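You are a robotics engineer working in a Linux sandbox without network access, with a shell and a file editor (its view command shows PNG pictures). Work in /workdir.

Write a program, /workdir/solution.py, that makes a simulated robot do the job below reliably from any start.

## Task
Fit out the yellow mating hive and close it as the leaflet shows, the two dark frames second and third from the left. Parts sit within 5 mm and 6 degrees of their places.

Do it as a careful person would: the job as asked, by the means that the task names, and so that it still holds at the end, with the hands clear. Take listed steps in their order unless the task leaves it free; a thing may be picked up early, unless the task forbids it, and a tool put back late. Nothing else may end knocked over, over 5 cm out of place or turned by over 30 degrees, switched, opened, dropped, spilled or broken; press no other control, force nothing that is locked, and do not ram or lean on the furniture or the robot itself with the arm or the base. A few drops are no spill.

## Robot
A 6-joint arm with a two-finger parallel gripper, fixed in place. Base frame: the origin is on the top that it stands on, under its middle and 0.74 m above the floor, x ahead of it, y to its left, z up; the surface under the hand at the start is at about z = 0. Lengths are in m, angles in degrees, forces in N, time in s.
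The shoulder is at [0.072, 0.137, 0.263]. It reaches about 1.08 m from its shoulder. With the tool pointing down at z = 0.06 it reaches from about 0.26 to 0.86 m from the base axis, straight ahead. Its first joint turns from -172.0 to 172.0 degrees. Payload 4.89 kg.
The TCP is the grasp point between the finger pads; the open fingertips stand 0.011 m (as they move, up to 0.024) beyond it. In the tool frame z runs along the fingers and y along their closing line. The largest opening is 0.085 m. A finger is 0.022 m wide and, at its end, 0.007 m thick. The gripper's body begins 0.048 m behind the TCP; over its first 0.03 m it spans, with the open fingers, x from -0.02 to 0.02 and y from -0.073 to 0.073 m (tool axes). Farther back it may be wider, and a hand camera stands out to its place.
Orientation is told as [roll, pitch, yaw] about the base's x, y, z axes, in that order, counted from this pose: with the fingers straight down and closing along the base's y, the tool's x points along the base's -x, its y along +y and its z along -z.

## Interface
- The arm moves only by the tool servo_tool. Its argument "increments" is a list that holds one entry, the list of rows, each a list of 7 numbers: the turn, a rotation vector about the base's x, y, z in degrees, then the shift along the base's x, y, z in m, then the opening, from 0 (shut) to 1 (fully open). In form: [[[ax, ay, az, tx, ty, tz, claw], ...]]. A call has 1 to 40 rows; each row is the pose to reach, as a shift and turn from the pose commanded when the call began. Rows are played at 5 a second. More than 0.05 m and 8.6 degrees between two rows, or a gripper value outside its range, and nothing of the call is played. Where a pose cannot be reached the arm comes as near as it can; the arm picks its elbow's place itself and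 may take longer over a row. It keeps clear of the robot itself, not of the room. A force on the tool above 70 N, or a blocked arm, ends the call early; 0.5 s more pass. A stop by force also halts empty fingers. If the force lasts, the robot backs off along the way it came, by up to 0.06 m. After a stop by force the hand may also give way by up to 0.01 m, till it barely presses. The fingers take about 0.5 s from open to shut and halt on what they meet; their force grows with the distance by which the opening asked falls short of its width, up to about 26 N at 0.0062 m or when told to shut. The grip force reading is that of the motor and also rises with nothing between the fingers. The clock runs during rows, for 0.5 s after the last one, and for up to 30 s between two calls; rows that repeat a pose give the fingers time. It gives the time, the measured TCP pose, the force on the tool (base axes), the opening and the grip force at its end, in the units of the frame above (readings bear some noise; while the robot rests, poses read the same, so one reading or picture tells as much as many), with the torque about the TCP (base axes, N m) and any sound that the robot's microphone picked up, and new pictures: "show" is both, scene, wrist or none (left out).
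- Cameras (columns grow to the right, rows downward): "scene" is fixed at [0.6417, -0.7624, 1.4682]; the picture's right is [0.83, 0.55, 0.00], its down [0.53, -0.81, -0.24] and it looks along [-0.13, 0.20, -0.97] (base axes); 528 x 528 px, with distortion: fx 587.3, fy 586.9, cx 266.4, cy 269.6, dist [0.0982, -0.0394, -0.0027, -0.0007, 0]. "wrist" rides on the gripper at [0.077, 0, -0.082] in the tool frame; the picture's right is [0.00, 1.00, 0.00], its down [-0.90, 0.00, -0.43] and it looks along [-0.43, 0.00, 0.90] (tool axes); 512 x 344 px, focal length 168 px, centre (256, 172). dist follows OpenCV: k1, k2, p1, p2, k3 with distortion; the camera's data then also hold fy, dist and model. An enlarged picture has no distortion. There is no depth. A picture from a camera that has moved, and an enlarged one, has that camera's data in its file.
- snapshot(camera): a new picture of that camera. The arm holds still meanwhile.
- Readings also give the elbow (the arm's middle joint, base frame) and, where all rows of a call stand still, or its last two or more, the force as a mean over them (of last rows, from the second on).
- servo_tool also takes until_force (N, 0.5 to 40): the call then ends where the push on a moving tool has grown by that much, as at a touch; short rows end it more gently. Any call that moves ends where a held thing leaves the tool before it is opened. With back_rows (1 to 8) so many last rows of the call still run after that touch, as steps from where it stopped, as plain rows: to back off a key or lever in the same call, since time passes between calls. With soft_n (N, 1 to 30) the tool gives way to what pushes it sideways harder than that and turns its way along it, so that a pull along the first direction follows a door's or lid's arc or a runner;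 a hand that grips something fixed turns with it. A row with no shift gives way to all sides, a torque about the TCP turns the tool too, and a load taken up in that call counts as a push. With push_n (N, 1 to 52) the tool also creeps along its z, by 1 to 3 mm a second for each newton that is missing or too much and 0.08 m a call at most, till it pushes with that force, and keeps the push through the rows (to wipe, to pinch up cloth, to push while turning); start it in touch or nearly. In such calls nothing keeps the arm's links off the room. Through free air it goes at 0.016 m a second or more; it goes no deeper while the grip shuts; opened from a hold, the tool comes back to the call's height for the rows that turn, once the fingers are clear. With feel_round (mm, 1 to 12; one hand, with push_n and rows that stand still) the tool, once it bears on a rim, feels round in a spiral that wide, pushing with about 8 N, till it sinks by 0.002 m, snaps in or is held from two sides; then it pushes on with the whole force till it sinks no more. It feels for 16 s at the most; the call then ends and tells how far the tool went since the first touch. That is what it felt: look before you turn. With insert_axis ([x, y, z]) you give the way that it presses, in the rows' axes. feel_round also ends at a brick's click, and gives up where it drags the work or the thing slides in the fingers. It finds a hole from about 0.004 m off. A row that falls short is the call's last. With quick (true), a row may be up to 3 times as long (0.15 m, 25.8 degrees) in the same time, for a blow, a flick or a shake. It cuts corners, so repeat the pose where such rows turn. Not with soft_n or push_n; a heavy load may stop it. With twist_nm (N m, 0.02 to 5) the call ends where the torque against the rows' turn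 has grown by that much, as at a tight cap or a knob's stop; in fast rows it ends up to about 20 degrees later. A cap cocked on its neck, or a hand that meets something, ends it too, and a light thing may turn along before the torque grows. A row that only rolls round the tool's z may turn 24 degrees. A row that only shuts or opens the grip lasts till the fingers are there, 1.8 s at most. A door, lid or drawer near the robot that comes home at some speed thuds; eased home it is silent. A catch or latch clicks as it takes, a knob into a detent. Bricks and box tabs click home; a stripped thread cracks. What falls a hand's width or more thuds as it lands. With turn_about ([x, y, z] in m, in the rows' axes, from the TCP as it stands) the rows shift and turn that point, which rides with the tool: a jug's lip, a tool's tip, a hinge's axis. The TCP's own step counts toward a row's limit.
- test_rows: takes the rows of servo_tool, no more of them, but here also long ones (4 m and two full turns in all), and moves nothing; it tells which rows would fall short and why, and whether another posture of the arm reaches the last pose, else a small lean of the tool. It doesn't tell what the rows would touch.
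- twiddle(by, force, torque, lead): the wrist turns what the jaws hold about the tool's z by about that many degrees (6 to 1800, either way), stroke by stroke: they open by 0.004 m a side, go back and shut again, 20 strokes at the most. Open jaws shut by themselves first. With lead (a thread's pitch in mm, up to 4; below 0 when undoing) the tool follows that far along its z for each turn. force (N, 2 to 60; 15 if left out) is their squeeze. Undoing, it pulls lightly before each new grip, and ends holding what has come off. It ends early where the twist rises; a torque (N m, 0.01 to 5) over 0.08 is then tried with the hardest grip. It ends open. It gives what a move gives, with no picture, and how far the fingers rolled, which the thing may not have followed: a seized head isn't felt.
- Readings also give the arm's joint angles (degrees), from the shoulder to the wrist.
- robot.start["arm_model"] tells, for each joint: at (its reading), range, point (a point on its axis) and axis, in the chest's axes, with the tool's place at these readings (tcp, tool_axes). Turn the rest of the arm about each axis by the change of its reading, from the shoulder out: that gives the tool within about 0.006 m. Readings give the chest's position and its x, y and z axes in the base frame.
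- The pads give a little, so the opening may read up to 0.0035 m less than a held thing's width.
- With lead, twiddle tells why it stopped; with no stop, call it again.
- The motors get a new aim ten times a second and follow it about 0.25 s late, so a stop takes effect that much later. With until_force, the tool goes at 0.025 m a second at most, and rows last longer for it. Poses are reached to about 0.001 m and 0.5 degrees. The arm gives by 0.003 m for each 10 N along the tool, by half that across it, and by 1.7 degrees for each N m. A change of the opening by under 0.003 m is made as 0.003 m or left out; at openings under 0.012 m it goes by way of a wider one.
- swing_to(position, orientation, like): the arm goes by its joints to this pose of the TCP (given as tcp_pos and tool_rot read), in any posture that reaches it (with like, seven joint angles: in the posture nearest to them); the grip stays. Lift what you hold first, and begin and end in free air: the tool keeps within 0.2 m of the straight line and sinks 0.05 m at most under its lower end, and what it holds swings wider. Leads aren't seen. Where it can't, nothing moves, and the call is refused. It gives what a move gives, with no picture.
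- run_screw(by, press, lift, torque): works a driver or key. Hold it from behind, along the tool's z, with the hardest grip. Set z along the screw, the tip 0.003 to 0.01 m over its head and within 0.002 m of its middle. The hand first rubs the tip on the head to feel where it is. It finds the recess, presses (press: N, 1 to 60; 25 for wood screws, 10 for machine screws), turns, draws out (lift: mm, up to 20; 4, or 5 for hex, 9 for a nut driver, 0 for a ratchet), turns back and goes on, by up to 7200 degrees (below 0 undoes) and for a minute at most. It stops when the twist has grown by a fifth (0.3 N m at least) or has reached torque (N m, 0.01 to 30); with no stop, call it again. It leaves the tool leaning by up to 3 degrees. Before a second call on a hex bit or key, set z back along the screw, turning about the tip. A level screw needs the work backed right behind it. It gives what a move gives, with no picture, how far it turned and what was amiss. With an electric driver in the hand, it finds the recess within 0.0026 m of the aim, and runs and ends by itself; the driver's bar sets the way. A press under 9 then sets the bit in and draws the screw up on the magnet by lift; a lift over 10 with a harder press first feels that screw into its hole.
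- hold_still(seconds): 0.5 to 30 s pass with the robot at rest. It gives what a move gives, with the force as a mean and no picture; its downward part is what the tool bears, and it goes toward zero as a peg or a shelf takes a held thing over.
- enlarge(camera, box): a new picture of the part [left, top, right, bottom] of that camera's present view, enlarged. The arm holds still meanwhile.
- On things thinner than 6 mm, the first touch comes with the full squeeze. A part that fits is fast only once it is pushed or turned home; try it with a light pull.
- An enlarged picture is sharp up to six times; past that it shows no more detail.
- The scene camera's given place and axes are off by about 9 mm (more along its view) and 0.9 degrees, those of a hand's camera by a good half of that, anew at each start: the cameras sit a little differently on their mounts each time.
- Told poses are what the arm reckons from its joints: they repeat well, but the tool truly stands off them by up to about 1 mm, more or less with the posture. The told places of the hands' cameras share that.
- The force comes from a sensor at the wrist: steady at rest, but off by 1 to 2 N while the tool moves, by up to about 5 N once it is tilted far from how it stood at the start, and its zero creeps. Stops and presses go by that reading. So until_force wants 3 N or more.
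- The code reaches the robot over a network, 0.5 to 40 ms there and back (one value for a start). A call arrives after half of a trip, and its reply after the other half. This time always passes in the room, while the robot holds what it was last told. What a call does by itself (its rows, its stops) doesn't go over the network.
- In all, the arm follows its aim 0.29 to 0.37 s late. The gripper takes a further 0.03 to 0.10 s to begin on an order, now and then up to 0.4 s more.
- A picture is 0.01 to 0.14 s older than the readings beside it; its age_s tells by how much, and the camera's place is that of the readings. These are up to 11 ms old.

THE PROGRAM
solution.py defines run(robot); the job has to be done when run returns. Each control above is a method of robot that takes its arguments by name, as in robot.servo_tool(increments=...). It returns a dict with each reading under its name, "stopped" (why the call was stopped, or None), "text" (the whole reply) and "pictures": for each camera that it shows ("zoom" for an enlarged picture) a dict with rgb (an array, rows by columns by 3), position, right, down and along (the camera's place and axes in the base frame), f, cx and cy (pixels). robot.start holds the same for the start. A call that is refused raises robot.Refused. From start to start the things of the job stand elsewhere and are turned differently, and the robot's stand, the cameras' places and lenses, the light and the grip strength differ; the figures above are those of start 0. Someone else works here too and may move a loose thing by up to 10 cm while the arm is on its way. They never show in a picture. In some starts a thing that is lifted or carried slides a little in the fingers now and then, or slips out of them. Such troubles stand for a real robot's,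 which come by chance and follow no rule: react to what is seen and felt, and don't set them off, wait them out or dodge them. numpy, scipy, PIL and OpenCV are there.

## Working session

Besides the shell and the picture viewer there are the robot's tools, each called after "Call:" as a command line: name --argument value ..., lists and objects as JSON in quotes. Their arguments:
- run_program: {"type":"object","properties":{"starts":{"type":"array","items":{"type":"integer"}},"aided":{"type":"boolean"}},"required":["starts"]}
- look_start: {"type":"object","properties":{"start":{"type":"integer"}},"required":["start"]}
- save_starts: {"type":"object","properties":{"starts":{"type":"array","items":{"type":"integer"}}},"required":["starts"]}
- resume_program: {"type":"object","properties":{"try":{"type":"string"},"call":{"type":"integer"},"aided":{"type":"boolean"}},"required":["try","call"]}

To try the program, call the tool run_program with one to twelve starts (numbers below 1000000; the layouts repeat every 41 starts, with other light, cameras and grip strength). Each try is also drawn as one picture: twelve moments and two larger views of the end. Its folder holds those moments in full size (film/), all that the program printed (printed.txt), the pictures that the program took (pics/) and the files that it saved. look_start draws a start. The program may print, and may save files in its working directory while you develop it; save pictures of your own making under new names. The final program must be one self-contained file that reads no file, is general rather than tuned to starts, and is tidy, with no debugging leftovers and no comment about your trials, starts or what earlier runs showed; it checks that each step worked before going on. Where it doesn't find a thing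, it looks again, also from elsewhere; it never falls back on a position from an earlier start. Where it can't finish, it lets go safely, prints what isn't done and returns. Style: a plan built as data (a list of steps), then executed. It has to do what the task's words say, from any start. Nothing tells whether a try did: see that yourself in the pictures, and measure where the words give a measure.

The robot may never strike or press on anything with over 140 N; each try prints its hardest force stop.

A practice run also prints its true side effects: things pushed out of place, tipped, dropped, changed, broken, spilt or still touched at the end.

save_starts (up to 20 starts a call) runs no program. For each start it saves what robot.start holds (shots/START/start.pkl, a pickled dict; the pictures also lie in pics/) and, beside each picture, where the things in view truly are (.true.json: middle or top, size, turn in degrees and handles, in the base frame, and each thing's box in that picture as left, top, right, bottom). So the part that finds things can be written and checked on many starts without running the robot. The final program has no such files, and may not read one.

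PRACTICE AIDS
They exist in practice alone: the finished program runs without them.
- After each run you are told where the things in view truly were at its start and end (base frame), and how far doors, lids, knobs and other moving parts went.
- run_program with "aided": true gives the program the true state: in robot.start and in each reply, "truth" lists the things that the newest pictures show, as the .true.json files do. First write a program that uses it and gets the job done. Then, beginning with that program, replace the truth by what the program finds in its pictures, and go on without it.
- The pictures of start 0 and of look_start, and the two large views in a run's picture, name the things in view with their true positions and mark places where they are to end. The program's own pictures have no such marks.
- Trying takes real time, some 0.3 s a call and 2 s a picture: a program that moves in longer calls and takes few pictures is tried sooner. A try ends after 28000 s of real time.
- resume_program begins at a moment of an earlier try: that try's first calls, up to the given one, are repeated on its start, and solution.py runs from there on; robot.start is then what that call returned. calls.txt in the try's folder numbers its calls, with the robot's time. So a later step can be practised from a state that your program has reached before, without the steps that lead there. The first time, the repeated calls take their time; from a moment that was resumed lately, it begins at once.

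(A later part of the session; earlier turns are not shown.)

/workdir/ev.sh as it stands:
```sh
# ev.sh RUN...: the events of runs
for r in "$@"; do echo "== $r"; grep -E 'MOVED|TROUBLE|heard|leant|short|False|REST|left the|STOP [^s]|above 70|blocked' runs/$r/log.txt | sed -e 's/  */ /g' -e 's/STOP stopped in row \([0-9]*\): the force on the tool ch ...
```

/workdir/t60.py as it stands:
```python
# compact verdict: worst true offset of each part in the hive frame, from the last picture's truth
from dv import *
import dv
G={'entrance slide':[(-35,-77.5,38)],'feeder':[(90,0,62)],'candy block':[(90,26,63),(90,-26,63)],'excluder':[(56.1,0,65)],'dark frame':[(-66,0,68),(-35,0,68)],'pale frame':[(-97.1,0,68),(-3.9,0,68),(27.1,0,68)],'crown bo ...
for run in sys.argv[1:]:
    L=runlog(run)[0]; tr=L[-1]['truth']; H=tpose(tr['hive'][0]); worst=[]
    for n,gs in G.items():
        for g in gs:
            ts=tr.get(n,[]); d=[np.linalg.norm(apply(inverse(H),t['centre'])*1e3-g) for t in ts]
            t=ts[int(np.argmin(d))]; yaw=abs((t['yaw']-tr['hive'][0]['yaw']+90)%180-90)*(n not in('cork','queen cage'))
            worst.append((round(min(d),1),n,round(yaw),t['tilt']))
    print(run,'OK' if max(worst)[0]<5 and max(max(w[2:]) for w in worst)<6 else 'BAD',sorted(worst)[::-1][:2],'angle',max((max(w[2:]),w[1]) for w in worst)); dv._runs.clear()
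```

Call:
run_program --starts '[93,100,103,104,87,90]' --aided true

```text
start 93: the program ran to its end; ended at 1096 s after 413 calls; force stops 0; side effects: none; picture: runs/038_start93/film.png
truly, at the start (base frame, m): mating hive body middle [0.584, 0.065, 0.059], turned -42.0 degrees; pale wax frame middle [0.261, -0.296, 0.06], turned 49.0 degrees; dark comb frame middle [0.379, -0.16, 0.06], turned 49.0 degrees; dark comb frame middle [0.291, -0.262, 0.06], turned 49.0 degrees; pale wax frame middle [0.35, -0.194, 0.06], turned 49.0 degrees; pale wax frame middle [0.409, -0.126, 0.06], turned 49.0 degrees; bee candy block middle [0.811, 0.15, 0.053], turned -56.0 degrees; bee candy block middle [0.8, 0.239, 0.053], turned -22.0 degrees; entrance slide middle [0.88, 0.258, 0.018], turned -110.0 degrees; hive feeder middle [0.728, 0.128, 0.056], turned 65.0 degrees; queen excluder middle [0.32, -0.228, 0.057], turned 49.0 degrees; crown board middle [0.914, 0.111, 0.019], turned 45.0 degrees; queen cage middle [0.801, 0.34, 0.037], turned 133.0 degrees; feed hole cork middle [0.753, 0.412, 0.011], turned -92.0 degrees; hive roof middle [0.467, -0.326, 0.039], turned 49.0 degrees; mating hive leaflet middle [0.305, 0.291, 0.133], turned 45.0 degrees
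truly, at the end (base frame, m): mating hive body middle [0.585, 0.064, 0.059], turned -42.0 degrees; pale wax frame middle [0.617, 0.06, 0.068], turned 139.0 degrees; dark comb frame middle [0.547, 0.122, 0.068], turned 138.0 degrees; dark comb frame middle [0.571, 0.101, 0.068], turned 138.0 degrees; pale wax frame middle [0.593, 0.081, 0.068], turned 138.0 degrees; pale wax frame middle [0.525, 0.142, 0.068], turned 138.0 degrees; entrance slide middle [0.52, 0.043, 0.038], turned -42.0 degrees; queen excluder middle [0.64, 0.041, 0.065], turned 138.0 degrees; crown board middle [0.599, 0.078, 0.124], turned -42.0 degrees; queen cage middle [0.561, 0.112, 0.106], turned 71.0 degrees; feed hole cork middle [0.667, 0.019, 0.124], turned -112.0 degrees; hive roof middle [0.596, 0.079, 0.131], turned 139.0 degrees
Trying again: the dark frame did not come up.
ALL DONE
calls 413 pics 147 robot s 1096 real s 1833

start 100: the program ran to its end; ended at 1004 s after 386 calls; force stops 0; side effects: none; picture: runs/038_start100/film.png
truly, at the start (base frame, m): mating hive body middle [0.605, -0.1, 0.059], turned -85.0 degrees; pale wax frame middle [0.206, -0.329, 0.06], turned 44.0 degrees; dark comb frame middle [0.336, -0.204, 0.06], turned 44.0 degrees; dark comb frame middle [0.239, -0.298, 0.06], turned 44.0 degrees; pale wax frame middle [0.304, -0.235, 0.06], turned 44.0 degrees; pale wax frame middle [0.369, -0.173, 0.06], turned 44.0 degrees; bee candy block middle [0.771, 0.107, 0.053], turned -135.0 degrees; bee candy block middle [0.735, 0.192, 0.053], turned 94.0 degrees; entrance slide middle [0.786, 0.294, 0.014], turned 57.0 degrees; hive feeder middle [0.696, 0.093, 0.056], turned -119.0 degrees; queen excluder middle [0.271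, -0.267, 0.057], turned 44.0 degrees; crown board middle [0.879, 0.076, 0.019], turned 45.0 degrees; queen cage middle [0.813, 0.231, 0.037], turned 160.0 degrees; feed hole cork middle [0.603, 0.249, 0.011], turned -3.0 degrees; hive roof middle [0.382, -0.403, 0.039], turned 53.0 degrees; blue t-shirt middle [0.553, 0.587, 0.037], its own corners (two of the hem, then the upper outer ends) [[0.595, 0.607, 0.005], [0.559, 0.565, 0.005], [0.496, 0.504, 0.005], [0.548, 0.656, 0.005]], the middle of its top edge [0.53, 0.567, 0.061], 19% lying open
truly, at the end (base frame, m): mating hive body middle [0.605, -0.1, 0.059], turned -85.0 degrees; entrance slide middle [0.542, -0.071, 0.039], turned -85.0 degrees; hive roof middle [0.622, -0.1, 0.131], turned 95.0 degrees
Trying again: the roof did not come up.
ALL DONE
calls 386 pics 134 robot s 1004 real s 1659

start 103: the program ran to its end; ended at 879 s after 339 calls; force stops 0; side effects: none; picture: runs/038_start103/film.png
truly, at the start (base frame, m): mating hive body middle [0.642, -0.069, 0.059], turned 106.0 degrees; pale wax frame middle [0.253, -0.281, 0.06], turned 48.0 degrees; dark comb frame middle [0.374, -0.149, 0.06], turned 48.0 degrees; dark comb frame middle [0.283, -0.248, 0.06], turned 48.0 degrees; pale wax frame middle [0.344, -0.182, 0.06], turned 48.0 degrees; pale wax frame middle [0.405, -0.116, 0.06], turned 48.0 degrees; bee candy block middle [0.731, 0.238, 0.053], turned 45.0 degrees; bee candy block middle [0.799, 0.161, 0.053], turned -159.0 degrees; entrance slide middle [0.868, 0.221, 0.032], turned 45.0 degrees; hive feeder middle [0.663, 0.197, 0.056], turned 66.0 degrees; queen excluder middle [0.313, -0.215, 0.057], turned 48.0 degrees; crown board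 middle [0.898, 0.088, 0.019], turned -142.0 degrees; queen cage middle [0.798, 0.256, 0.037], turned -47.0 degrees; feed hole cork middle [0.664, 0.342, 0.011], turned 147.0 degrees; hive roof middle [0.393, -0.364, 0.039], turned 45.0 degrees; mating hive leaflet middle [0.289, 0.265, 0.133], turned 52.0 degrees
truly, at the end (base frame, m): mating hive body middle [0.641, -0.068, 0.059], turned 106.0 degrees; entrance slide middle [0.708, -0.085, 0.038], turned 106.0 degrees; hive roof middle [0.624, -0.074, 0.131], turned 106.0 degrees
ALL DONE
calls 339 pics 116 robot s 879 real s 1508

start 104: the program ran to its end; ended at 989 s after 366 calls; force stops 0; side effects: none; picture: runs/038_start104/film.png
truly, at the start (base frame, m): mating hive body middle [0.605, -0.125, 0.059], turned -11.0 degrees; pale wax frame middle [0.221, -0.329, 0.06], turned 44.0 degrees; dark comb frame middle [0.35, -0.204, 0.06], turned 44.0 degrees; dark comb frame middle [0.253, -0.298, 0.06], turned 44.0 degrees; pale wax frame middle [0.318, -0.235, 0.06], turned 44.0 degrees; pale wax frame middle [0.382, -0.173, 0.06], turned 44.0 degrees; bee candy block middle [0.731, 0.287, 0.053], turned 49.0 degrees; bee candy block middle [0.748, 0.186, 0.053], turned 133.0 degrees; entrance slide middle [0.836, 0.194, 0.032], turned 42.0 degrees; hive feeder middle [0.673, 0.144, 0.056], turned 42.0 degrees; queen excluder middle [0.286, -0.267, 0.057], turned 44.0 degrees; crown board middle [0.877, 0.083, 0.019], turned 42.0 degrees; queen cage middle [0.752, 0.11, 0.037], turned -55.0 degrees; feed hole cork middle [0.801, 0.38, 0.013], turned 102.0 degrees; hive roof middle [0.382, -0.444, 0.038], turned 37.0 degrees; blue t-shirt middle [0.553, 0.587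, 0.037], its own corners (two of the hem, then the upper outer ends) [[0.595, 0.607, 0.005], [0.559, 0.565, 0.005], [0.496, 0.504, 0.005], [0.548, 0.656, 0.005]], the middle of its top edge [0.53, 0.567, 0.061], 19% lying open
truly, at the end (base frame, m): mating hive body middle [0.607, -0.125, 0.059], turned -11.0 degrees; entrance slide middle [0.562, -0.177, 0.038], turned -11.0 degrees; hive roof middle [0.612, -0.108, 0.131], turned 169.0 degrees
ALL DONE
calls 366 pics 122 robot s 989 real s 1613

start 87: the program ran to its end; ended at 870 s after 335 calls; force stops 0; side effects: none; picture: runs/038_start87/film.png
truly, at the start (base frame, m): mating hive body middle [0.555, 0.074, 0.059], turned 25.0 degrees; pale wax frame middle [0.246, -0.216, 0.06], turned 45.0 degrees; dark comb frame middle [0.373, -0.089, 0.06], turned 45.0 degrees; dark comb frame middle [0.278, -0.185, 0.06], turned 45.0 degrees; pale wax frame middle [0.341, -0.121, 0.06], turned 45.0 degrees; pale wax frame middle [0.405, -0.057, 0.06], turned 45.0 degrees; bee candy block middle [0.78, 0.191, 0.053], turned -104.0 degrees; bee candy block middle [0.74, 0.306, 0.053], turned -135.0 degrees; entrance slide middle [0.839, 0.309, 0.025], turned 53.0 degrees; hive feeder middle [0.681, 0.279, 0.056], turned -142.0 degrees; queen excluder middle [0.309, -0.153, 0.057], turned 45.0 degrees; crown board middle [0.922, 0.203, 0.019], turned 47.0 degrees; queen cage middle [0.751, 0.368, 0.037], turned -91.0 degrees; feed hole cork middle [0.838, 0.44, 0.019], turned -32.0 degrees; hive roof middle [0.449, -0.261, 0.039], turned 45.0 degrees; mating hive leaflet middle [0.3, 0.345, 0.133], turned 46.0 degrees
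truly, at the end (base frame, m): mating hive body middle [0.557, 0.075, 0.059], turned 25.0 degrees; pale wax frame middle [0.544, 0.09, 0.068], turned -155.0 degrees; dark comb frame middle [0.489, 0.064, 0.068], turned 25.0 degrees; dark comb frame middle [0.517, 0.077, 0.068], turned -155.0 degrees; pale wax frame middle [0.573, 0.103, 0.068], turned 25.0 degrees; pale wax frame middle [0.461, 0.05, 0.068], turned 25.0 degrees; entrance slide middle [0.551, 0.006, 0.038], turned 25.0 degrees; queen excluder middle [0.601, 0.115, 0.065], turned 25.0 degrees; crown board middle [0.548, 0.092, 0.124], turned 26.0 degrees; queen cage middle [0.503, 0.07, 0.106], turned -118.0 degrees; feed hole cork middle [0.63, 0.131, 0.124], turned 4.0 degrees; hive roof middle [0.549, 0.092, 0.131], turned 25.0 degrees
ALL DONE
calls 335 pics 114 robot s 870 real s 1466

start 90: the program ran to its end; ended at 950 s after 373 calls; force stops 0; side effects: none; picture: runs/038_start90/film.png
truly, at the start (base frame, m): mating hive body middle [0.478, -0.341, 0.059], turned 0.0 degrees; pale wax frame middle [0.033, -0.33, 0.06], turned 0.0 degrees; dark comb frame middle [0.213, -0.33, 0.06], turned 0.0 degrees; dark comb frame middle [0.078, -0.33, 0.06], turned 0.0 degrees; pale wax frame middle [0.168, -0.33, 0.06], turned 0.0 degrees; pale wax frame middle [0.258, -0.33, 0.06], turned 0.0 degrees; bee candy block middle [0.753, -0.422, 0.053], turned -172.0 degrees; bee candy block middle [0.754, -0.301, 0.053], turned 34.0 degrees; entrance slide middle [0.796, -0.379, 0.024], turned -9.0 degrees; hive feeder middle [0.67, -0.369, 0.056], turned 161.0 degrees; queen excluder middle [0.123, -0.33, 0.057], turned 0.0 degrees; crown board middle [0.775, -0.518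, 0.019], turned 0.0 degrees; queen cage middle [0.81, -0.3, 0.039], turned 0.0 degrees; feed hole cork middle [0.974, -0.343, 0.011], turned -54.0 degrees; hive roof middle [0.239, -0.511, 0.039], turned 1.0 degrees; mating hive leaflet middle [0.414, 0.042, 0.133], turned 1.0 degrees
truly, at the end (base frame, m): mating hive body middle [0.477, -0.341, 0.059], turned 0.0 degrees; entrance slide middle [0.442, -0.4, 0.038], turned 0.0 degrees; hive roof middle [0.478, -0.323, 0.131], turned -1.0 degrees
ALL DONE
calls 373 pics 126 robot s 950 real s 1603
```

```bash
cd /workdir && python t60.py 038_start93 038_start100 038_start103 038_start104 038_start87 038_start90; N=20 bash ev.sh 038_start93 038_start100 038_start103 038_start104 038_start87 038_start90
```

```text
038_start93 OK [(np.float64(2.8), 'cork', 0, 0), (np.float64(1.9), 'roof', 1, 0)] angle (4, 'entrance slide')
038_start100 OK [(np.float64(2.5), 'cork', 0, 0), (np.float64(2.4), 'roof', 0, 0)] angle (2, 'entrance slide')
038_start103 OK [(np.float64(2.3), 'candy block', 0, 0), (np.float64(2.1), 'queen cage', 0, 0)] angle (4, 'entrance slide')
038_start104 OK [(np.float64(2.6), 'candy block', 1, 0), (np.float64(2.2), 'dark frame', 0, 0)] angle (4, 'entrance slide')
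038_start87 OK [(np.float64(3.7), 'candy block', 1, 0), (np.float64(1.6), 'pale frame', 0, 0)] angle (3, 'entrance slide')
038_start90 OK [(np.float64(1.6), 'candy block', 0, 0), (np.float64(1.3), 'roof', 1, 0)] angle (4, 'entrance slide')
== 038_start93
 17 29 265 recognise excluder [0, 1, 2, 3, 4, 5, 6, 7] False q [0.50 0.51 0.12 0.12] None 5s
 31 94 329 MOVED leaflet [7 7 0] yaw 45.0 29.0 tilt 0 since 21
 73 207 486 transfer entrance slide to hive REST cost 3.6 lean 22,44 width 50.0 open 64.0 rise 30 drop 0 grip [-0.0 9.8 59.2] 4s
 252 665 1189 servo 27 [0 0 110] {'until_force': 12} z 140.5 F [0.3 -0.9 -0.6] w 0.0 g 18 STOP stopped in row 6: the held thing left the tool
 252 665 1189 TROUBLE the dark frame did not come up
 118 337 670 load feeder [44, 45] q [0.17 0.59] moved [-0.5 -1.0 10.9] [0.1 -0.1 0.0] err[-0.8 -0.1 -0.5] dyaw 0.4 tilt 0.1/0.0
 128 360 708 load feeder [48, 49] q [0.61 0.68] moved [0.2 0.0 4.6] [-0.0 0.0 -0.0] err[-1.0 -0.6 -0.7] dyaw 0.4 tilt 0.4/1.0
 173 474 876 load candy block [62, 63] q [0.58 0.64] moved [-0.3 -0.1 3.8] [0.0 -0.1 -0.0] err[-0.7 -0.6 -1.4] dyaw 0.2 tilt 3.8/4.0
 224 603 1073 load dark frame [79, 80] q [0.18 0.29] moved [1.8 0.1 6.5] [-0.0 -0.0 0.0] err[0.5 0.9 -2.9] dyaw -0.2 tilt 0.1/0.0
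 234 625 1119 load dark frame [83, 84] q [0.19 0.30] moved [1.4 0.1 6.1] [-0.0 -0.1 -0.0] err[-0.3 1.2 -3.1] dyaw 0.3 tilt 0.1/0.0
== 038_start100
 17 22 247 recognise excluder [0, 1, 2, 3, 4, 5, 6, 7] False q [0.53 0.53 0.13 0.12] None 7s
 31 90 316 MOVED leaflet [-17 125 0] yaw 57.0 44.0 tilt 0 since 21
 73 208 474 transfer entrance slide to hive REST cost 5.0 lean 24,30 width 50.0 open 58.0 rise 30 drop 0 grip [-0.0 6.2 61.9] 3s
 343 894 1512 servo 8 [0 0 30] {'until_force': 12} z 109.2 F [-0.6 0.0 0.1] w 0.0 g 23 STOP stopped in row 8: the held thing left the tool
 343 894 1512 TROUBLE the roof did not come up
 382 995 1650 MOVED leaflet [14 -123 0] yaw 44.0 55.0 tilt 0 since 372
== 038_start103
 31 92 344 MOVED leaflet [29 22 0] yaw 52.0 28.0 tilt 0 since 21
 335 870 1496 MOVED leaflet [-29 -23 0] yaw 28.0 52.0 tilt 0 since 324
== 038_start104
 31 87 322 MOVED leaflet [-32 89 0] yaw 52.0 45.0 tilt 0 since 21
 266 695 1215 transfer cork to None REST cost 3.9 lean 43,29 width 32.0 open 46.0 rise 30 drop 0 grip [-0.0 15.4 0.1] 16s
 281 747 1293 transfer cork to None REST cost 5.4 lean 41,45 width 32.0 open 46.0 rise 30 drop 2 grip [-0.0 12.5 26.5] 7s
 362 976 1595 MOVED leaflet [32 -89 0] yaw 45.0 52.0 tilt 0 since 351
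 365 983 1602 MOVED leaflet [6 -1 0] yaw 52.0 53.0 tilt 0 since 362
== 038_start87
 48 138 406 transfer entrance slide to hive REST cost 1.7 lean 18,9 width 15.0 open 39.0 rise 30 drop 0 grip [-0.0 -14.2 64.4] 17s
== 038_start90
 60 172 463 transfer entrance slide to hive REST cost 2.6 lean 1,29 width 50.0 open 64.0 rise 30 drop 0 grip [-0.0 6.2 61.9] 5s
```

View /workdir/runs/038_start104/film.png

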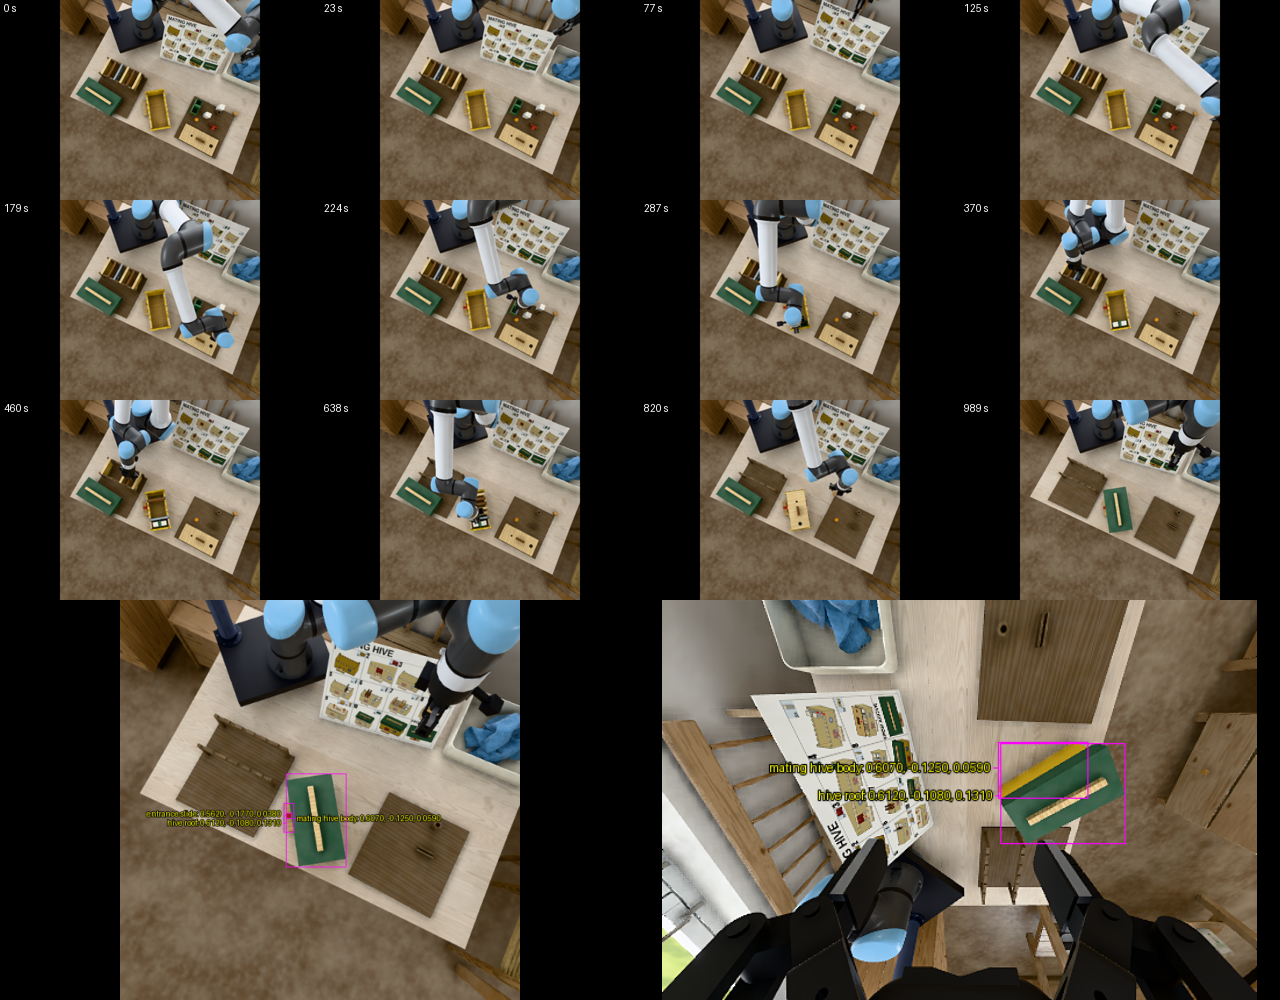

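```bash
cd /workdir && cat src/b_geom.py src/c_colours.py src/d_shapes.py
```

```text
# ---------------------------------------------------------------- poses and solids

def shift(x=0.0, y=0.0, z=0.0):
    pose = np.eye(4)
    pose[:3, 3] = x, y, z
    return pose


def turn(axis, degrees):
    i, j = {"x": (1, 2), "y": (2, 0), "z": (0, 1)}[axis]
    c, s = np.cos(np.radians(degrees)), np.sin(np.radians(degrees))
    pose = np.eye(4)
    pose[i, i], pose[i, j], pose[j, i], pose[j, j] = c, -s, s, c
    return pose


def twist(step):
    """The pose made of a shift (the first three numbers) and a rotation vector in radians."""
    pose = shift(*step[:3])
    pose[:3, :3] = Rotation.from_rotvec(step[3:]).as_matrix()
    return pose


def inverse(pose):
    result = np.eye(4)
    result[:3, :3] = pose[:3, :3].T
    result[:3, 3] = -pose[:3, :3].T @ pose[:3, 3]
    return result


def apply(pose, points):
    return np.asarray(points, float) @ pose[:3, :3].T + pose[:3, 3]


def unit(vectors):
    return vectors / np.maximum(np.linalg.norm(vectors, axis=-1, keepdims=True), 1e-12)


def heading(vector):
    return np.degrees(np.arctan2(vector[1], vector[0]))


def angle_between(a, b):
    return np.degrees(np.arccos(np.clip(unit(np.asarray(a, float)) @ unit(np.asarray(b, float)), -1, 1)))


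def rotation_between(a, b):
    """The rotation vector, in degrees about the base's axes, that turns pose a into pose b."""
    return Rotation.from_matrix(b[:3, :3] @ a[:3, :3].T).as_rotvec(degrees=True)


def box(colour, xs, ys, zs):
    return colour, np.array(list(itertools.product(xs, ys, zs)), float)


def prism(colour, axis, span, outline):
    """A convex outline in the two other axes, drawn out along the given one."""
    return colour, np.array([np.insert(np.array(corner, float), "xyz".index(axis), end)
                             for end in span for corner in outline])


def drum(colour, rings, x=0.0, y=0.0, sides=24):
    """A round solid through (diameter, height) rings."""
    angles = np.arange(sides) * 2 * np.pi / sides
    return colour, np.array([(x + d / 2 * np.cos(a), y + d / 2 * np.sin(a), z) for d, z in rings for a in angles])


def both(low, high):
    """A span and its mirror image."""
    return (low, high), (-high, -low)


class Shape:
    """A union of coloured convex solids."""

    def __init__(self, solids):
        planes, colours, edges, self.first = [], [], [], []
        self.parts, self.solids = solids, [corners * MM for _, corners in solids]
        for (colour, _), corners in zip(solids, self.solids):
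            faces = ConvexHull(corners).equations
            faces = faces[np.unique(np.round(faces * [1e3, 1e3, 1e3, 1e5]) + 0.0, axis=0, return_index=True)[1]]
            touches = (np.abs(corners @ faces[:, :3].T + faces[:, 3]) < 1e-6).astype(int)
            edges += [(corners[i], corners[j]) for i, j in np.argwhere(np.triu(touches @ touches.T >= 2, 1))]
            self.first.append(len(colours))
            planes.append(faces)
            colours += [list(COLOURS).index(colour)] * len(faces)
        self.planes, self.colours, self.edges = np.vstack(planes), np.array(colours), np.array(edges)
        self.owners = np.searchsorted(self.first, np.arange(len(colours)), side="right") - 1
        self.corners = np.vstack(self.solids)
        self.low, self.high = self.corners.min(0), self.corners.max(0)
        self.middle = (self.low + self.high) / 2
        self.radius = np.linalg.norm(self.corners - self.middle, axis=1).max()
        self.wire = np.unique(self.along_edges(0.005, ends=True)[0].round(5), axis=0)
        self.cores = np.array([corners.mean(0) for corners in self.solids])

    def along_edges(self, spacing, ends=False):
        """Points along all edges, with the edges' directions."""
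        start, run = self.edges[:, 0], self.edges[:, 1] - self.edges[:, 0]
        counts = np.maximum(1, np.round(np.linalg.norm(run, axis=1) / spacing)).astype(int)
        edge = np.repeat(np.arange(len(run)), counts + ends)
        rank = np.arange(len(edge)) - np.searchsorted(edge, edge)
        share = (rank + (0 if ends else 0.5)) / counts[edge]
        return start[edge] + run[edge] * share[:, None], unit(run[edge])

    def cast(self, origins, rays):
        """How far each ray goes till it meets the shape, and the face that it meets."""
        slope = rays @ self.planes[:, :3].T
        slope[np.abs(slope) < 1e-9] = 1e-9
        reach = -(origins @ self.planes[:, :3].T + self.planes[:, 3]) / slope
        entries = np.where(slope < 0, reach, -np.inf)
        enter = np.maximum.reduceat(entries, self.first, axis=1)
        leave = np.minimum.reduceat(np.where(slope > 0, reach, np.inf), self.first, axis=1)
        enter[(enter > leave) | (enter <= 0)] = np.inf
        return enter.min(1), np.where(self.owners == enter.argmin(1)[:, None], entries, -np.inf).argmax(1)

    def outline(self, origin, spacing):
        """The edges that show from `origin`: points, the way across, and the colour on each side (-1 beyond)."""
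        points, directions = self.along_edges(spacing)
        ranges = np.linalg.norm(points - origin, axis=1)
        across = unit(np.cross(points - origin, directions))
        shows, adjoins, faces = True, False, []
        for side in (-8e-5, 8e-5):
            reach, face = self.cast(origin, unit(points + side * across - origin))
            in_plane = np.abs((points * self.planes[face, :3]).sum(1) + self.planes[face, 3]) < 2e-5
            here = in_plane & (np.abs(reach - ranges) < 0.002)
            shows, adjoins = shows & (here | (reach > ranges)), adjoins | here
            faces.append(np.where(np.isfinite(reach), face, -1))
        faces = np.column_stack(faces)
        colours = np.where(faces < 0, -1, self.colours[faces])
        smooth = (colours[:, 0] == colours[:, 1]) & (self.planes[faces, :3].prod(1).sum(1) > 0.88)
        keep = shows & adjoins & ~smooth
        return points[keep], across[keep], colours[keep]

    def distance(self, points):
        """A lower bound on each point's distance from the shape, negative inside it."""
        heights = points @ self.planes[:, :3].T + self.planes[:, 3]
        return np.maximum.reduceat(heights, self.first, axis=1).min(1)


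def lowest(shape, pose):
    return apply(pose, shape.corners)[:, 2].min()


def joined(bodies):
    """One shape made of several (shape, pose) bodies."""
    return Shape([(colour, apply(pose, corners * MM) / MM)
                  for shape, pose in bodies for colour, corners in shape.parts])


def gap(shape_a, pose_a, shape_b, pose_b, enough=0.02):
    """The clearance between two shapes, counted up to `enough`."""
    least = enough
    relative = inverse(pose_b) @ pose_a
    corners = apply(relative, shape_a.corners)
    if (corners.min(0) > shape_b.high + enough).any() or (corners.max(0) < shape_b.low - enough).any():
        return least
    for points, shape in ((apply(relative, shape_a.wire), shape_b), (apply(inverse(relative), shape_b.wire), shape_a)):
        near = ((points > shape.low - enough) & (points < shape.high + enough)).all(1)
        if near.any():
            least = min(least, shape.distance(points[near]).min())
    return least


def overlap(shape_a, pose_a, shape_b, pose_b):
    """Whether two shapes run into each other by more than errors of sight account for."""
    return (gap(shape_a, pose_a, shape_b, pose_b, MM) < -0.0045
            or shape_b.distance(apply(inverse(pose_b) @ pose_a, shape_a.cores)).min() < -0.003)


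# ---------------------------------------------------------------- colours

# Each colour: how much it scatters, and its RGB values from shade to full light. The feeder's green
# also turns olive between the hive's yellow walls.
COLOURS = {
    "table": (1.0, [(82, 70, 52), (222, 205, 181)]),
    "white": (1.0, [(71, 70, 60), (252, 250, 236), (300, 298, 282)]),
    "black": (1.2, [(0, 0, 0), (45, 48, 48)]),
    "dark": (1.0, [(26, 16, 2), (50, 35, 12), (84, 65, 37), (110, 90, 62)]),
    "brown": (1.2, [(58, 35, 3), (95, 60, 18), (145, 100, 50)]),
    "comb": (1.0, [(28, 15, 0), (45, 27, 0), (69, 43, 4), (85, 60, 21)]),
    "pale": (1.3, [(62, 45, 6), (108, 80, 24), (143, 112, 52), (170, 145, 97), (250, 220, 158)]),
    "cork": (1.2, [(127, 95, 43), (153, 120, 68), (180, 140, 81), (203, 157, 90)]),
    "wax": (1.6, [(59, 42, 1), (115, 93, 12), (130, 108, 25), (147, 125, 46), (166, 147, 71)]),
    "yellow": (1.7, [(88, 66, 1), (124, 96, 3), (171, 139, 17), (205, 169, 34), (235, 196, 48)]),
    "orange": (1.8, [(48, 22, 0), (135, 86, 9), (209, 133, 19), (250, 170, 35)]),
    "red": (3.5, [(80, 14, 2), (148, 39, 21), (177, 49, 34), (186, 91, 86)]),
    "green": (1.5, [(68, 82, 24), (38, 52, 3), (0, 10, 0), (0, 27, 4), (28, 69, 27), (74, 132, 86)]),
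    "pine": (1.3, [(12, 30, 5), (33, 64, 38), (53, 90, 66), (102, 127, 112)]),
    "blue": (1.3, [(28, 33, 30), (70, 76, 76), (146, 161, 168), (181, 197, 203)]),
    "cloth": (3.0, [(20, 59, 83), (62, 110, 143), (96, 152, 194)]),
}
TABLE_COLOUR = np.array([183, 170, 149])
COLOUR_AXES = np.array([[0, 1, 0], [0, 1, -1], [1, -1, 0]]) / np.array([[14.0], [6.0], [4.0]])


def white_balance(rgb):
    """The gains that turn the commonest light tint in a sample of pixels into the colour of the table."""
    wanted = np.log(TABLE_COLOUR / rgb[(rgb[:, 1] > 100) & (rgb.max(1) < 254) & (rgb.min(1) > 55)])
    tints = wanted - wanted[:, [1]]
    trials = np.array([(r, 0, b) for r, b in itertools.product(np.arange(-0.12, 0.12, 0.006), repeat=2)])
    votes = [np.exp(-((tints - trial) ** 2).sum(1) / 0.02 ** 2).sum() + 1 for trial in trials]
    tint = trials[np.argmax(votes * np.exp(-(trials ** 2).sum(1) / 0.14 ** 2))]
    exposure = np.median([0, *wanted[np.linalg.norm(tints - tint, axis=1) < 0.03, 1]])
    return np.exp(tint + np.clip(exposure, -0.35, 0.3))


def make_palette(gains):
    """For 64 levels of red, green and blue: the chance that a pixel shows each of the colours."""
    levels = np.arange(64) * 4 + 1.5
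    seen = np.stack(np.meshgrid(levels, levels, levels, indexing="ij"), -1).reshape(-1, 3) * gains
    like = np.zeros((len(seen), len(COLOURS)), np.float32)
    for number, (scatter, shades) in enumerate(COLOURS.values()):
        line = np.vstack([np.linspace(a, b, 60) for a, b in zip(shades, shades[1:])]).clip(0, levels[-1] * gains)
        miss = KDTree(line @ COLOUR_AXES.T).query(seen @ COLOUR_AXES.T, distance_upper_bound=8 * scatter)[0]
        like[:, number] = (1 + miss ** 2 / (3 * scatter ** 2)) ** -2.5
    second, best = np.sort(like, axis=1)[:, -2:, None].transpose(1, 0, 2)
    return like / (like + 0.5 * np.where(like == best, second, best) + 0.02)


# ---------------------------------------------------------------- what the things look like

NOTCHES = [-97.1 + 31.06 * i for i in range(5)]
EXCLUDER_NOTCH, FEEDER_X, ENTRANCE_X = 56.1, 90.0, -35.0
FLOOR_Z, RIM_Z, SPACER_Z, LEDGE_Z = 12.0, 98.0, 104.3, 110.6
BIG_HOLE_X, SMALL_HOLE_X = 90.0, -50.6


def hive_solids():
    """The hive body: x runs to the right for someone who faces the entrance, y away from them."""
    solids = [box("pale", (-125, 125), (-62.4, 62.4), (0, FLOOR_Z)),
              box("pale", (ENTRANCE_X - 50, ENTRANCE_X + 50), (-100, -62.4), (0, FLOOR_Z))]
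    stops = [-113] + [x + side for x in NOTCHES for side in (-8.8, 8.8)]
    stops += [EXCLUDER_NOTCH - 6.8, EXCLUDER_NOTCH + 6.8, 113]
    for sign in (-1, 1):
        wall = sign * 52.1, sign * 62.4
        solids.append(box("yellow", (-115, 115), wall, (FLOOR_Z, RIM_Z)))
        solids.append(box("yellow", (sign * 115, sign * 125), (-62.4, 62.4), (FLOOR_Z, LEDGE_Z)))
        lip = [(121.1, LEDGE_Z), (125, LEDGE_Z), (125, 117.8), (123.9, 117.8), (121.1, 114)]
        solids.append(prism("yellow", "y", (-62.4, 62.4), [(sign * x, z) for x, z in lip]))
        post = [(58.5, RIM_Z), (62.4, RIM_Z), (62.4, 117.8), (61.5, 117.8), (58.5, 114)]
        solids += [prism("yellow", "x", xs, [(sign * y, z) for y, z in post]) for xs in both(110, 121.1)]
        for a, b in zip(stops[::2], stops[1::2]):
            solids.append(prism("pale", "y", wall, [(a, RIM_Z), (b, RIM_Z), (b, 101), (b - 3, SPACER_Z),
                                                    (a + 3, SPACER_Z), (a, 101)]))
        guide = [(25.8, FLOOR_Z), (32.1, FLOOR_Z), (32.1, 48.3), (28.3, 48.3), (25.8, 45.5)]
        solids.append(prism("pale", "y", (-73.5, -62.4), [(ENTRANCE_X + sign * x, z) for x, z in guide]))
        solids.append(prism("pale", "x", (ENTRANCE_X + sign * 19, ENTRANCE_X + sign * 25.8),
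                            [(-73.5, FLOOR_Z), (-69.4, FLOOR_Z), (-69.4, 45.5), (-72, 48.3), (-73.5, 48.3)]))
    colour, disc = drum("cloth", [(40, -62.9), (40, -62.4)], 60.2, 53, sides=16)
    return solids + [(colour, disc[:, [0, 2, 1]])]


def sheet_solids():
    """The leaflet's sheet, in strips; it leans back by 30 degrees."""
    face = np.linspace((-96.8, 2.8), (53.3, 265.4), 4)
    return [prism("white", "x", (-210, 210), [a, b, b + (2.9, -1.6), a + (2.9, -1.6)]) for a, b in zip(face, face[1:])]


RACK_NOTCHES = [-112.5 + 45 * i for i in range(6)]


def rack_solids():
    solids = [box("dark", (-149, 149), (-249, 71), (0, 8))]
    for ys in both(51.5, 62):
        solids.append(box("dark", (-134, 134), ys, (79, 92)))
        solids += [box("dark", (x - 13.5, x + 13.5), ys, (92, 99)) for x in range(-90, 91, 45)]
        solids += [box("dark", xs, ys, (8, 99)) for xs in both(120, 134)]
    return solids


HIVE = Shape(hive_solids())
SHEET = Shape(sheet_solids())
LEAFLET = Shape(sheet_solids() + [box("white", (-210, 210), (-95, 96), (0, 4))]
                + [prism("white", "x", xs, [(-93, 4), (96, 4), (26, 213)]) for xs in both(124, 127)])
RACK = Shape(rack_solids())
TRAY = Shape([box("dark", (-149, 149), (-159.6, 159.6), (0, 8)), drum("dark", [(26, 8), (26, 53.5)], 35.5, 119, 16),
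              drum("black", [(13, 53.5), (13, 53.6)], 35.5, 119, 16)]
             + [box("dark", (16, 75), (25 + a, 25 + b), (8, 25)) for a, b in both(3, 8.8)])
BASIN = Shape([box("white", (-140, 140), (-105, 105), (0, 5)), drum("cloth", [(150, 5), (130, 50)], sides=8)]
              + [box("white", (-145, 145), ys, (5, 98)) for ys in both(105, 111)]
              + [box("white", xs, (-105, 105), (5, 98)) for xs in both(140, 146)])
STAND = Shape([box("black", (-140, 153), (-217, 137), (65, 100)), drum("black", [(260, 0), (260, 70)], sides=12),
               drum("black", [(180, 100), (150, 330)], 60, 0, 12)])
POST = Shape([drum("black", [(52, 100), (52, 1100)], -88, -170, 12)])
FIXTURES = [(POST, np.eye(4)), (STAND, np.eye(4))]
UPPER_LIMB = Shape([drum("white", [(120, -490), (120, 65)], 0, 138, 8),
                    box("black", (-60, 60), (0, 205), (-485, -365))])
SLIDE = Shape([box("red", (-25, 25), (-4.8, 0), (9.4, 50)), box("red", (-7.5, 7.5), (-27.7, -4.8), (34.3, 50))]
              + [prism("red", "y", (-4.8, 0), [(k * 6, 9.4), (k * 25, 9.4), (k * 25, 1.5), (k * 23.5, 0), (k * 6, 0)])
                 for k in (-1, 1)])
FEEDER = Shape([box("green", (-20.5, 20.5), (-50, 50), (0, 3)), box("green", (-17.5, 17.5), (-5, 5), (3, 96))]
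               + [box("green", xs, (-50, 50), (3, 60)) for xs in both(17.5, 20.5)]
               + [box("green", (-17.5, 17.5), ys, (3, 60)) for ys in both(47, 50)])
CANDY = Shape([box("white", (-14.2, 14.2), (-16.7, 16.7), (0, 89.7))])
EXCLUDER = Shape([box("blue", (-6, 6), (-60, 60), (82, 94)), box("blue", (-1.5, 1.5), (-50, 50), (0, 82))])
PALE_FRAME = Shape([box("pale", (-8, 8), (-60, 60), (76, 88)), box("pale", (-6, 6), (-49, 49), (0, 6)),
                    box("wax", (-3, 3), (-43, 43), (6, 76))]
                   + [box("pale", (-6, 6), ys, (6, 76)) for ys in both(43, 49)])
DARK_FRAME = Shape([box("brown", (-8, 8), (-60, 60), (76, 88)), box("comb", (-6, 6), (-49, 49), (0, 76))])
CROWN = Shape([box("pale", (-120, 120), (-57.5, 57.5), (0, 8)), box("brown", (-20, 40), (-8, 8), (8, 22)),
               drum("dark", [(24, -0.05), (24, 8.05)], BIG_HOLE_X, sides=16),
               drum("dark", [(14, -0.05), (14, 8.05)], SMALL_HOLE_X, sides=16)])
CORK = Shape([drum("cork", [(32, 6), (32, 19.5), (29.5, 21)]), drum("cork", [(21, 0), (22, 6)])])
CAGE = Shape([drum("orange", [(22, 44), (22, 56.5), (19, 58)]), drum("orange", [(12, 0), (12, 44)], sides=16)])
ROOF = Shape([box("pine", (-134, 134), (-71.5, 71.5), (42, 47)), box("pale", (-93, 93), (-9, 9), (47, 62))]
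             + [box("pine", xs, (-71.5, 71.5), (0, 42)) for xs in both(129, 134)]
             + [box("pine", (-129, 129), ys, (0, 42)) for ys in both(66.5, 71.5)])

FULL_OPENING = 0.085


def fingertip(opening):
    """How far the fingertips stand beyond the TCP: they swing forward as they shut."""
    return np.sqrt(0.0571 ** 2 - (opening / 2 - 0.005) ** 2) - 0.0323


@lru_cache(maxsize=None)
def hand_shape(opening_mm):
    half, tip = opening_mm / 2, fingertip(opening_mm * MM) / MM
    solids = [box("black", (-30, 30), (-38, 38), (-100, -64)), drum("black", [(80, -150), (80, -100)], sides=12),
              box("black", (40, 100), (-45, 45), (-120, -80))]
    for sign in (-1, 1):
        for width, outline in (
                (11, [(half, tip), (half + 7, tip), (half + 8, tip - 37.5), (half, tip - 37.5)]),
                (11, [(half + 7, tip - 6), (half + 12.8, tip - 6), (half + 12.8, tip - 22), (half + 7, tip - 22)]),
                (11, [(half + 7, tip - 22), (half + 12.8, tip - 22), (half + 30, tip - 48), (half + 1, tip - 50)]),
                (19.5, [(half + 2, tip - 41), (half + 14, tip - 41), (20, -82), (6, -76)]),
                (14, [(half + 29, tip - 48), (half + 16, tip - 52), (30, -92),
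                      (66 + half / 6, -92), (66 + half / 6, -70)])):
            solids.append(prism("black", "x", (-width, width), [(sign * y, z) for y, z in outline]))
    return Shape(solids)


def hand(opening):
    return hand_shape(round(opening / MM))


PAD_FACE = [(-11, -26.9), (11, -26.9), (11, 8.6), (9, 10.6), (-9, 10.6), (-11, 8.6)]
OPEN_PADS = Shape([prism("black", "y", ys, PAD_FACE) for ys in both(42.65, 43.9)]
                  + [prism("blue", "y", ys, PAD_FACE) for ys in both(43.9, 50.1)])
```

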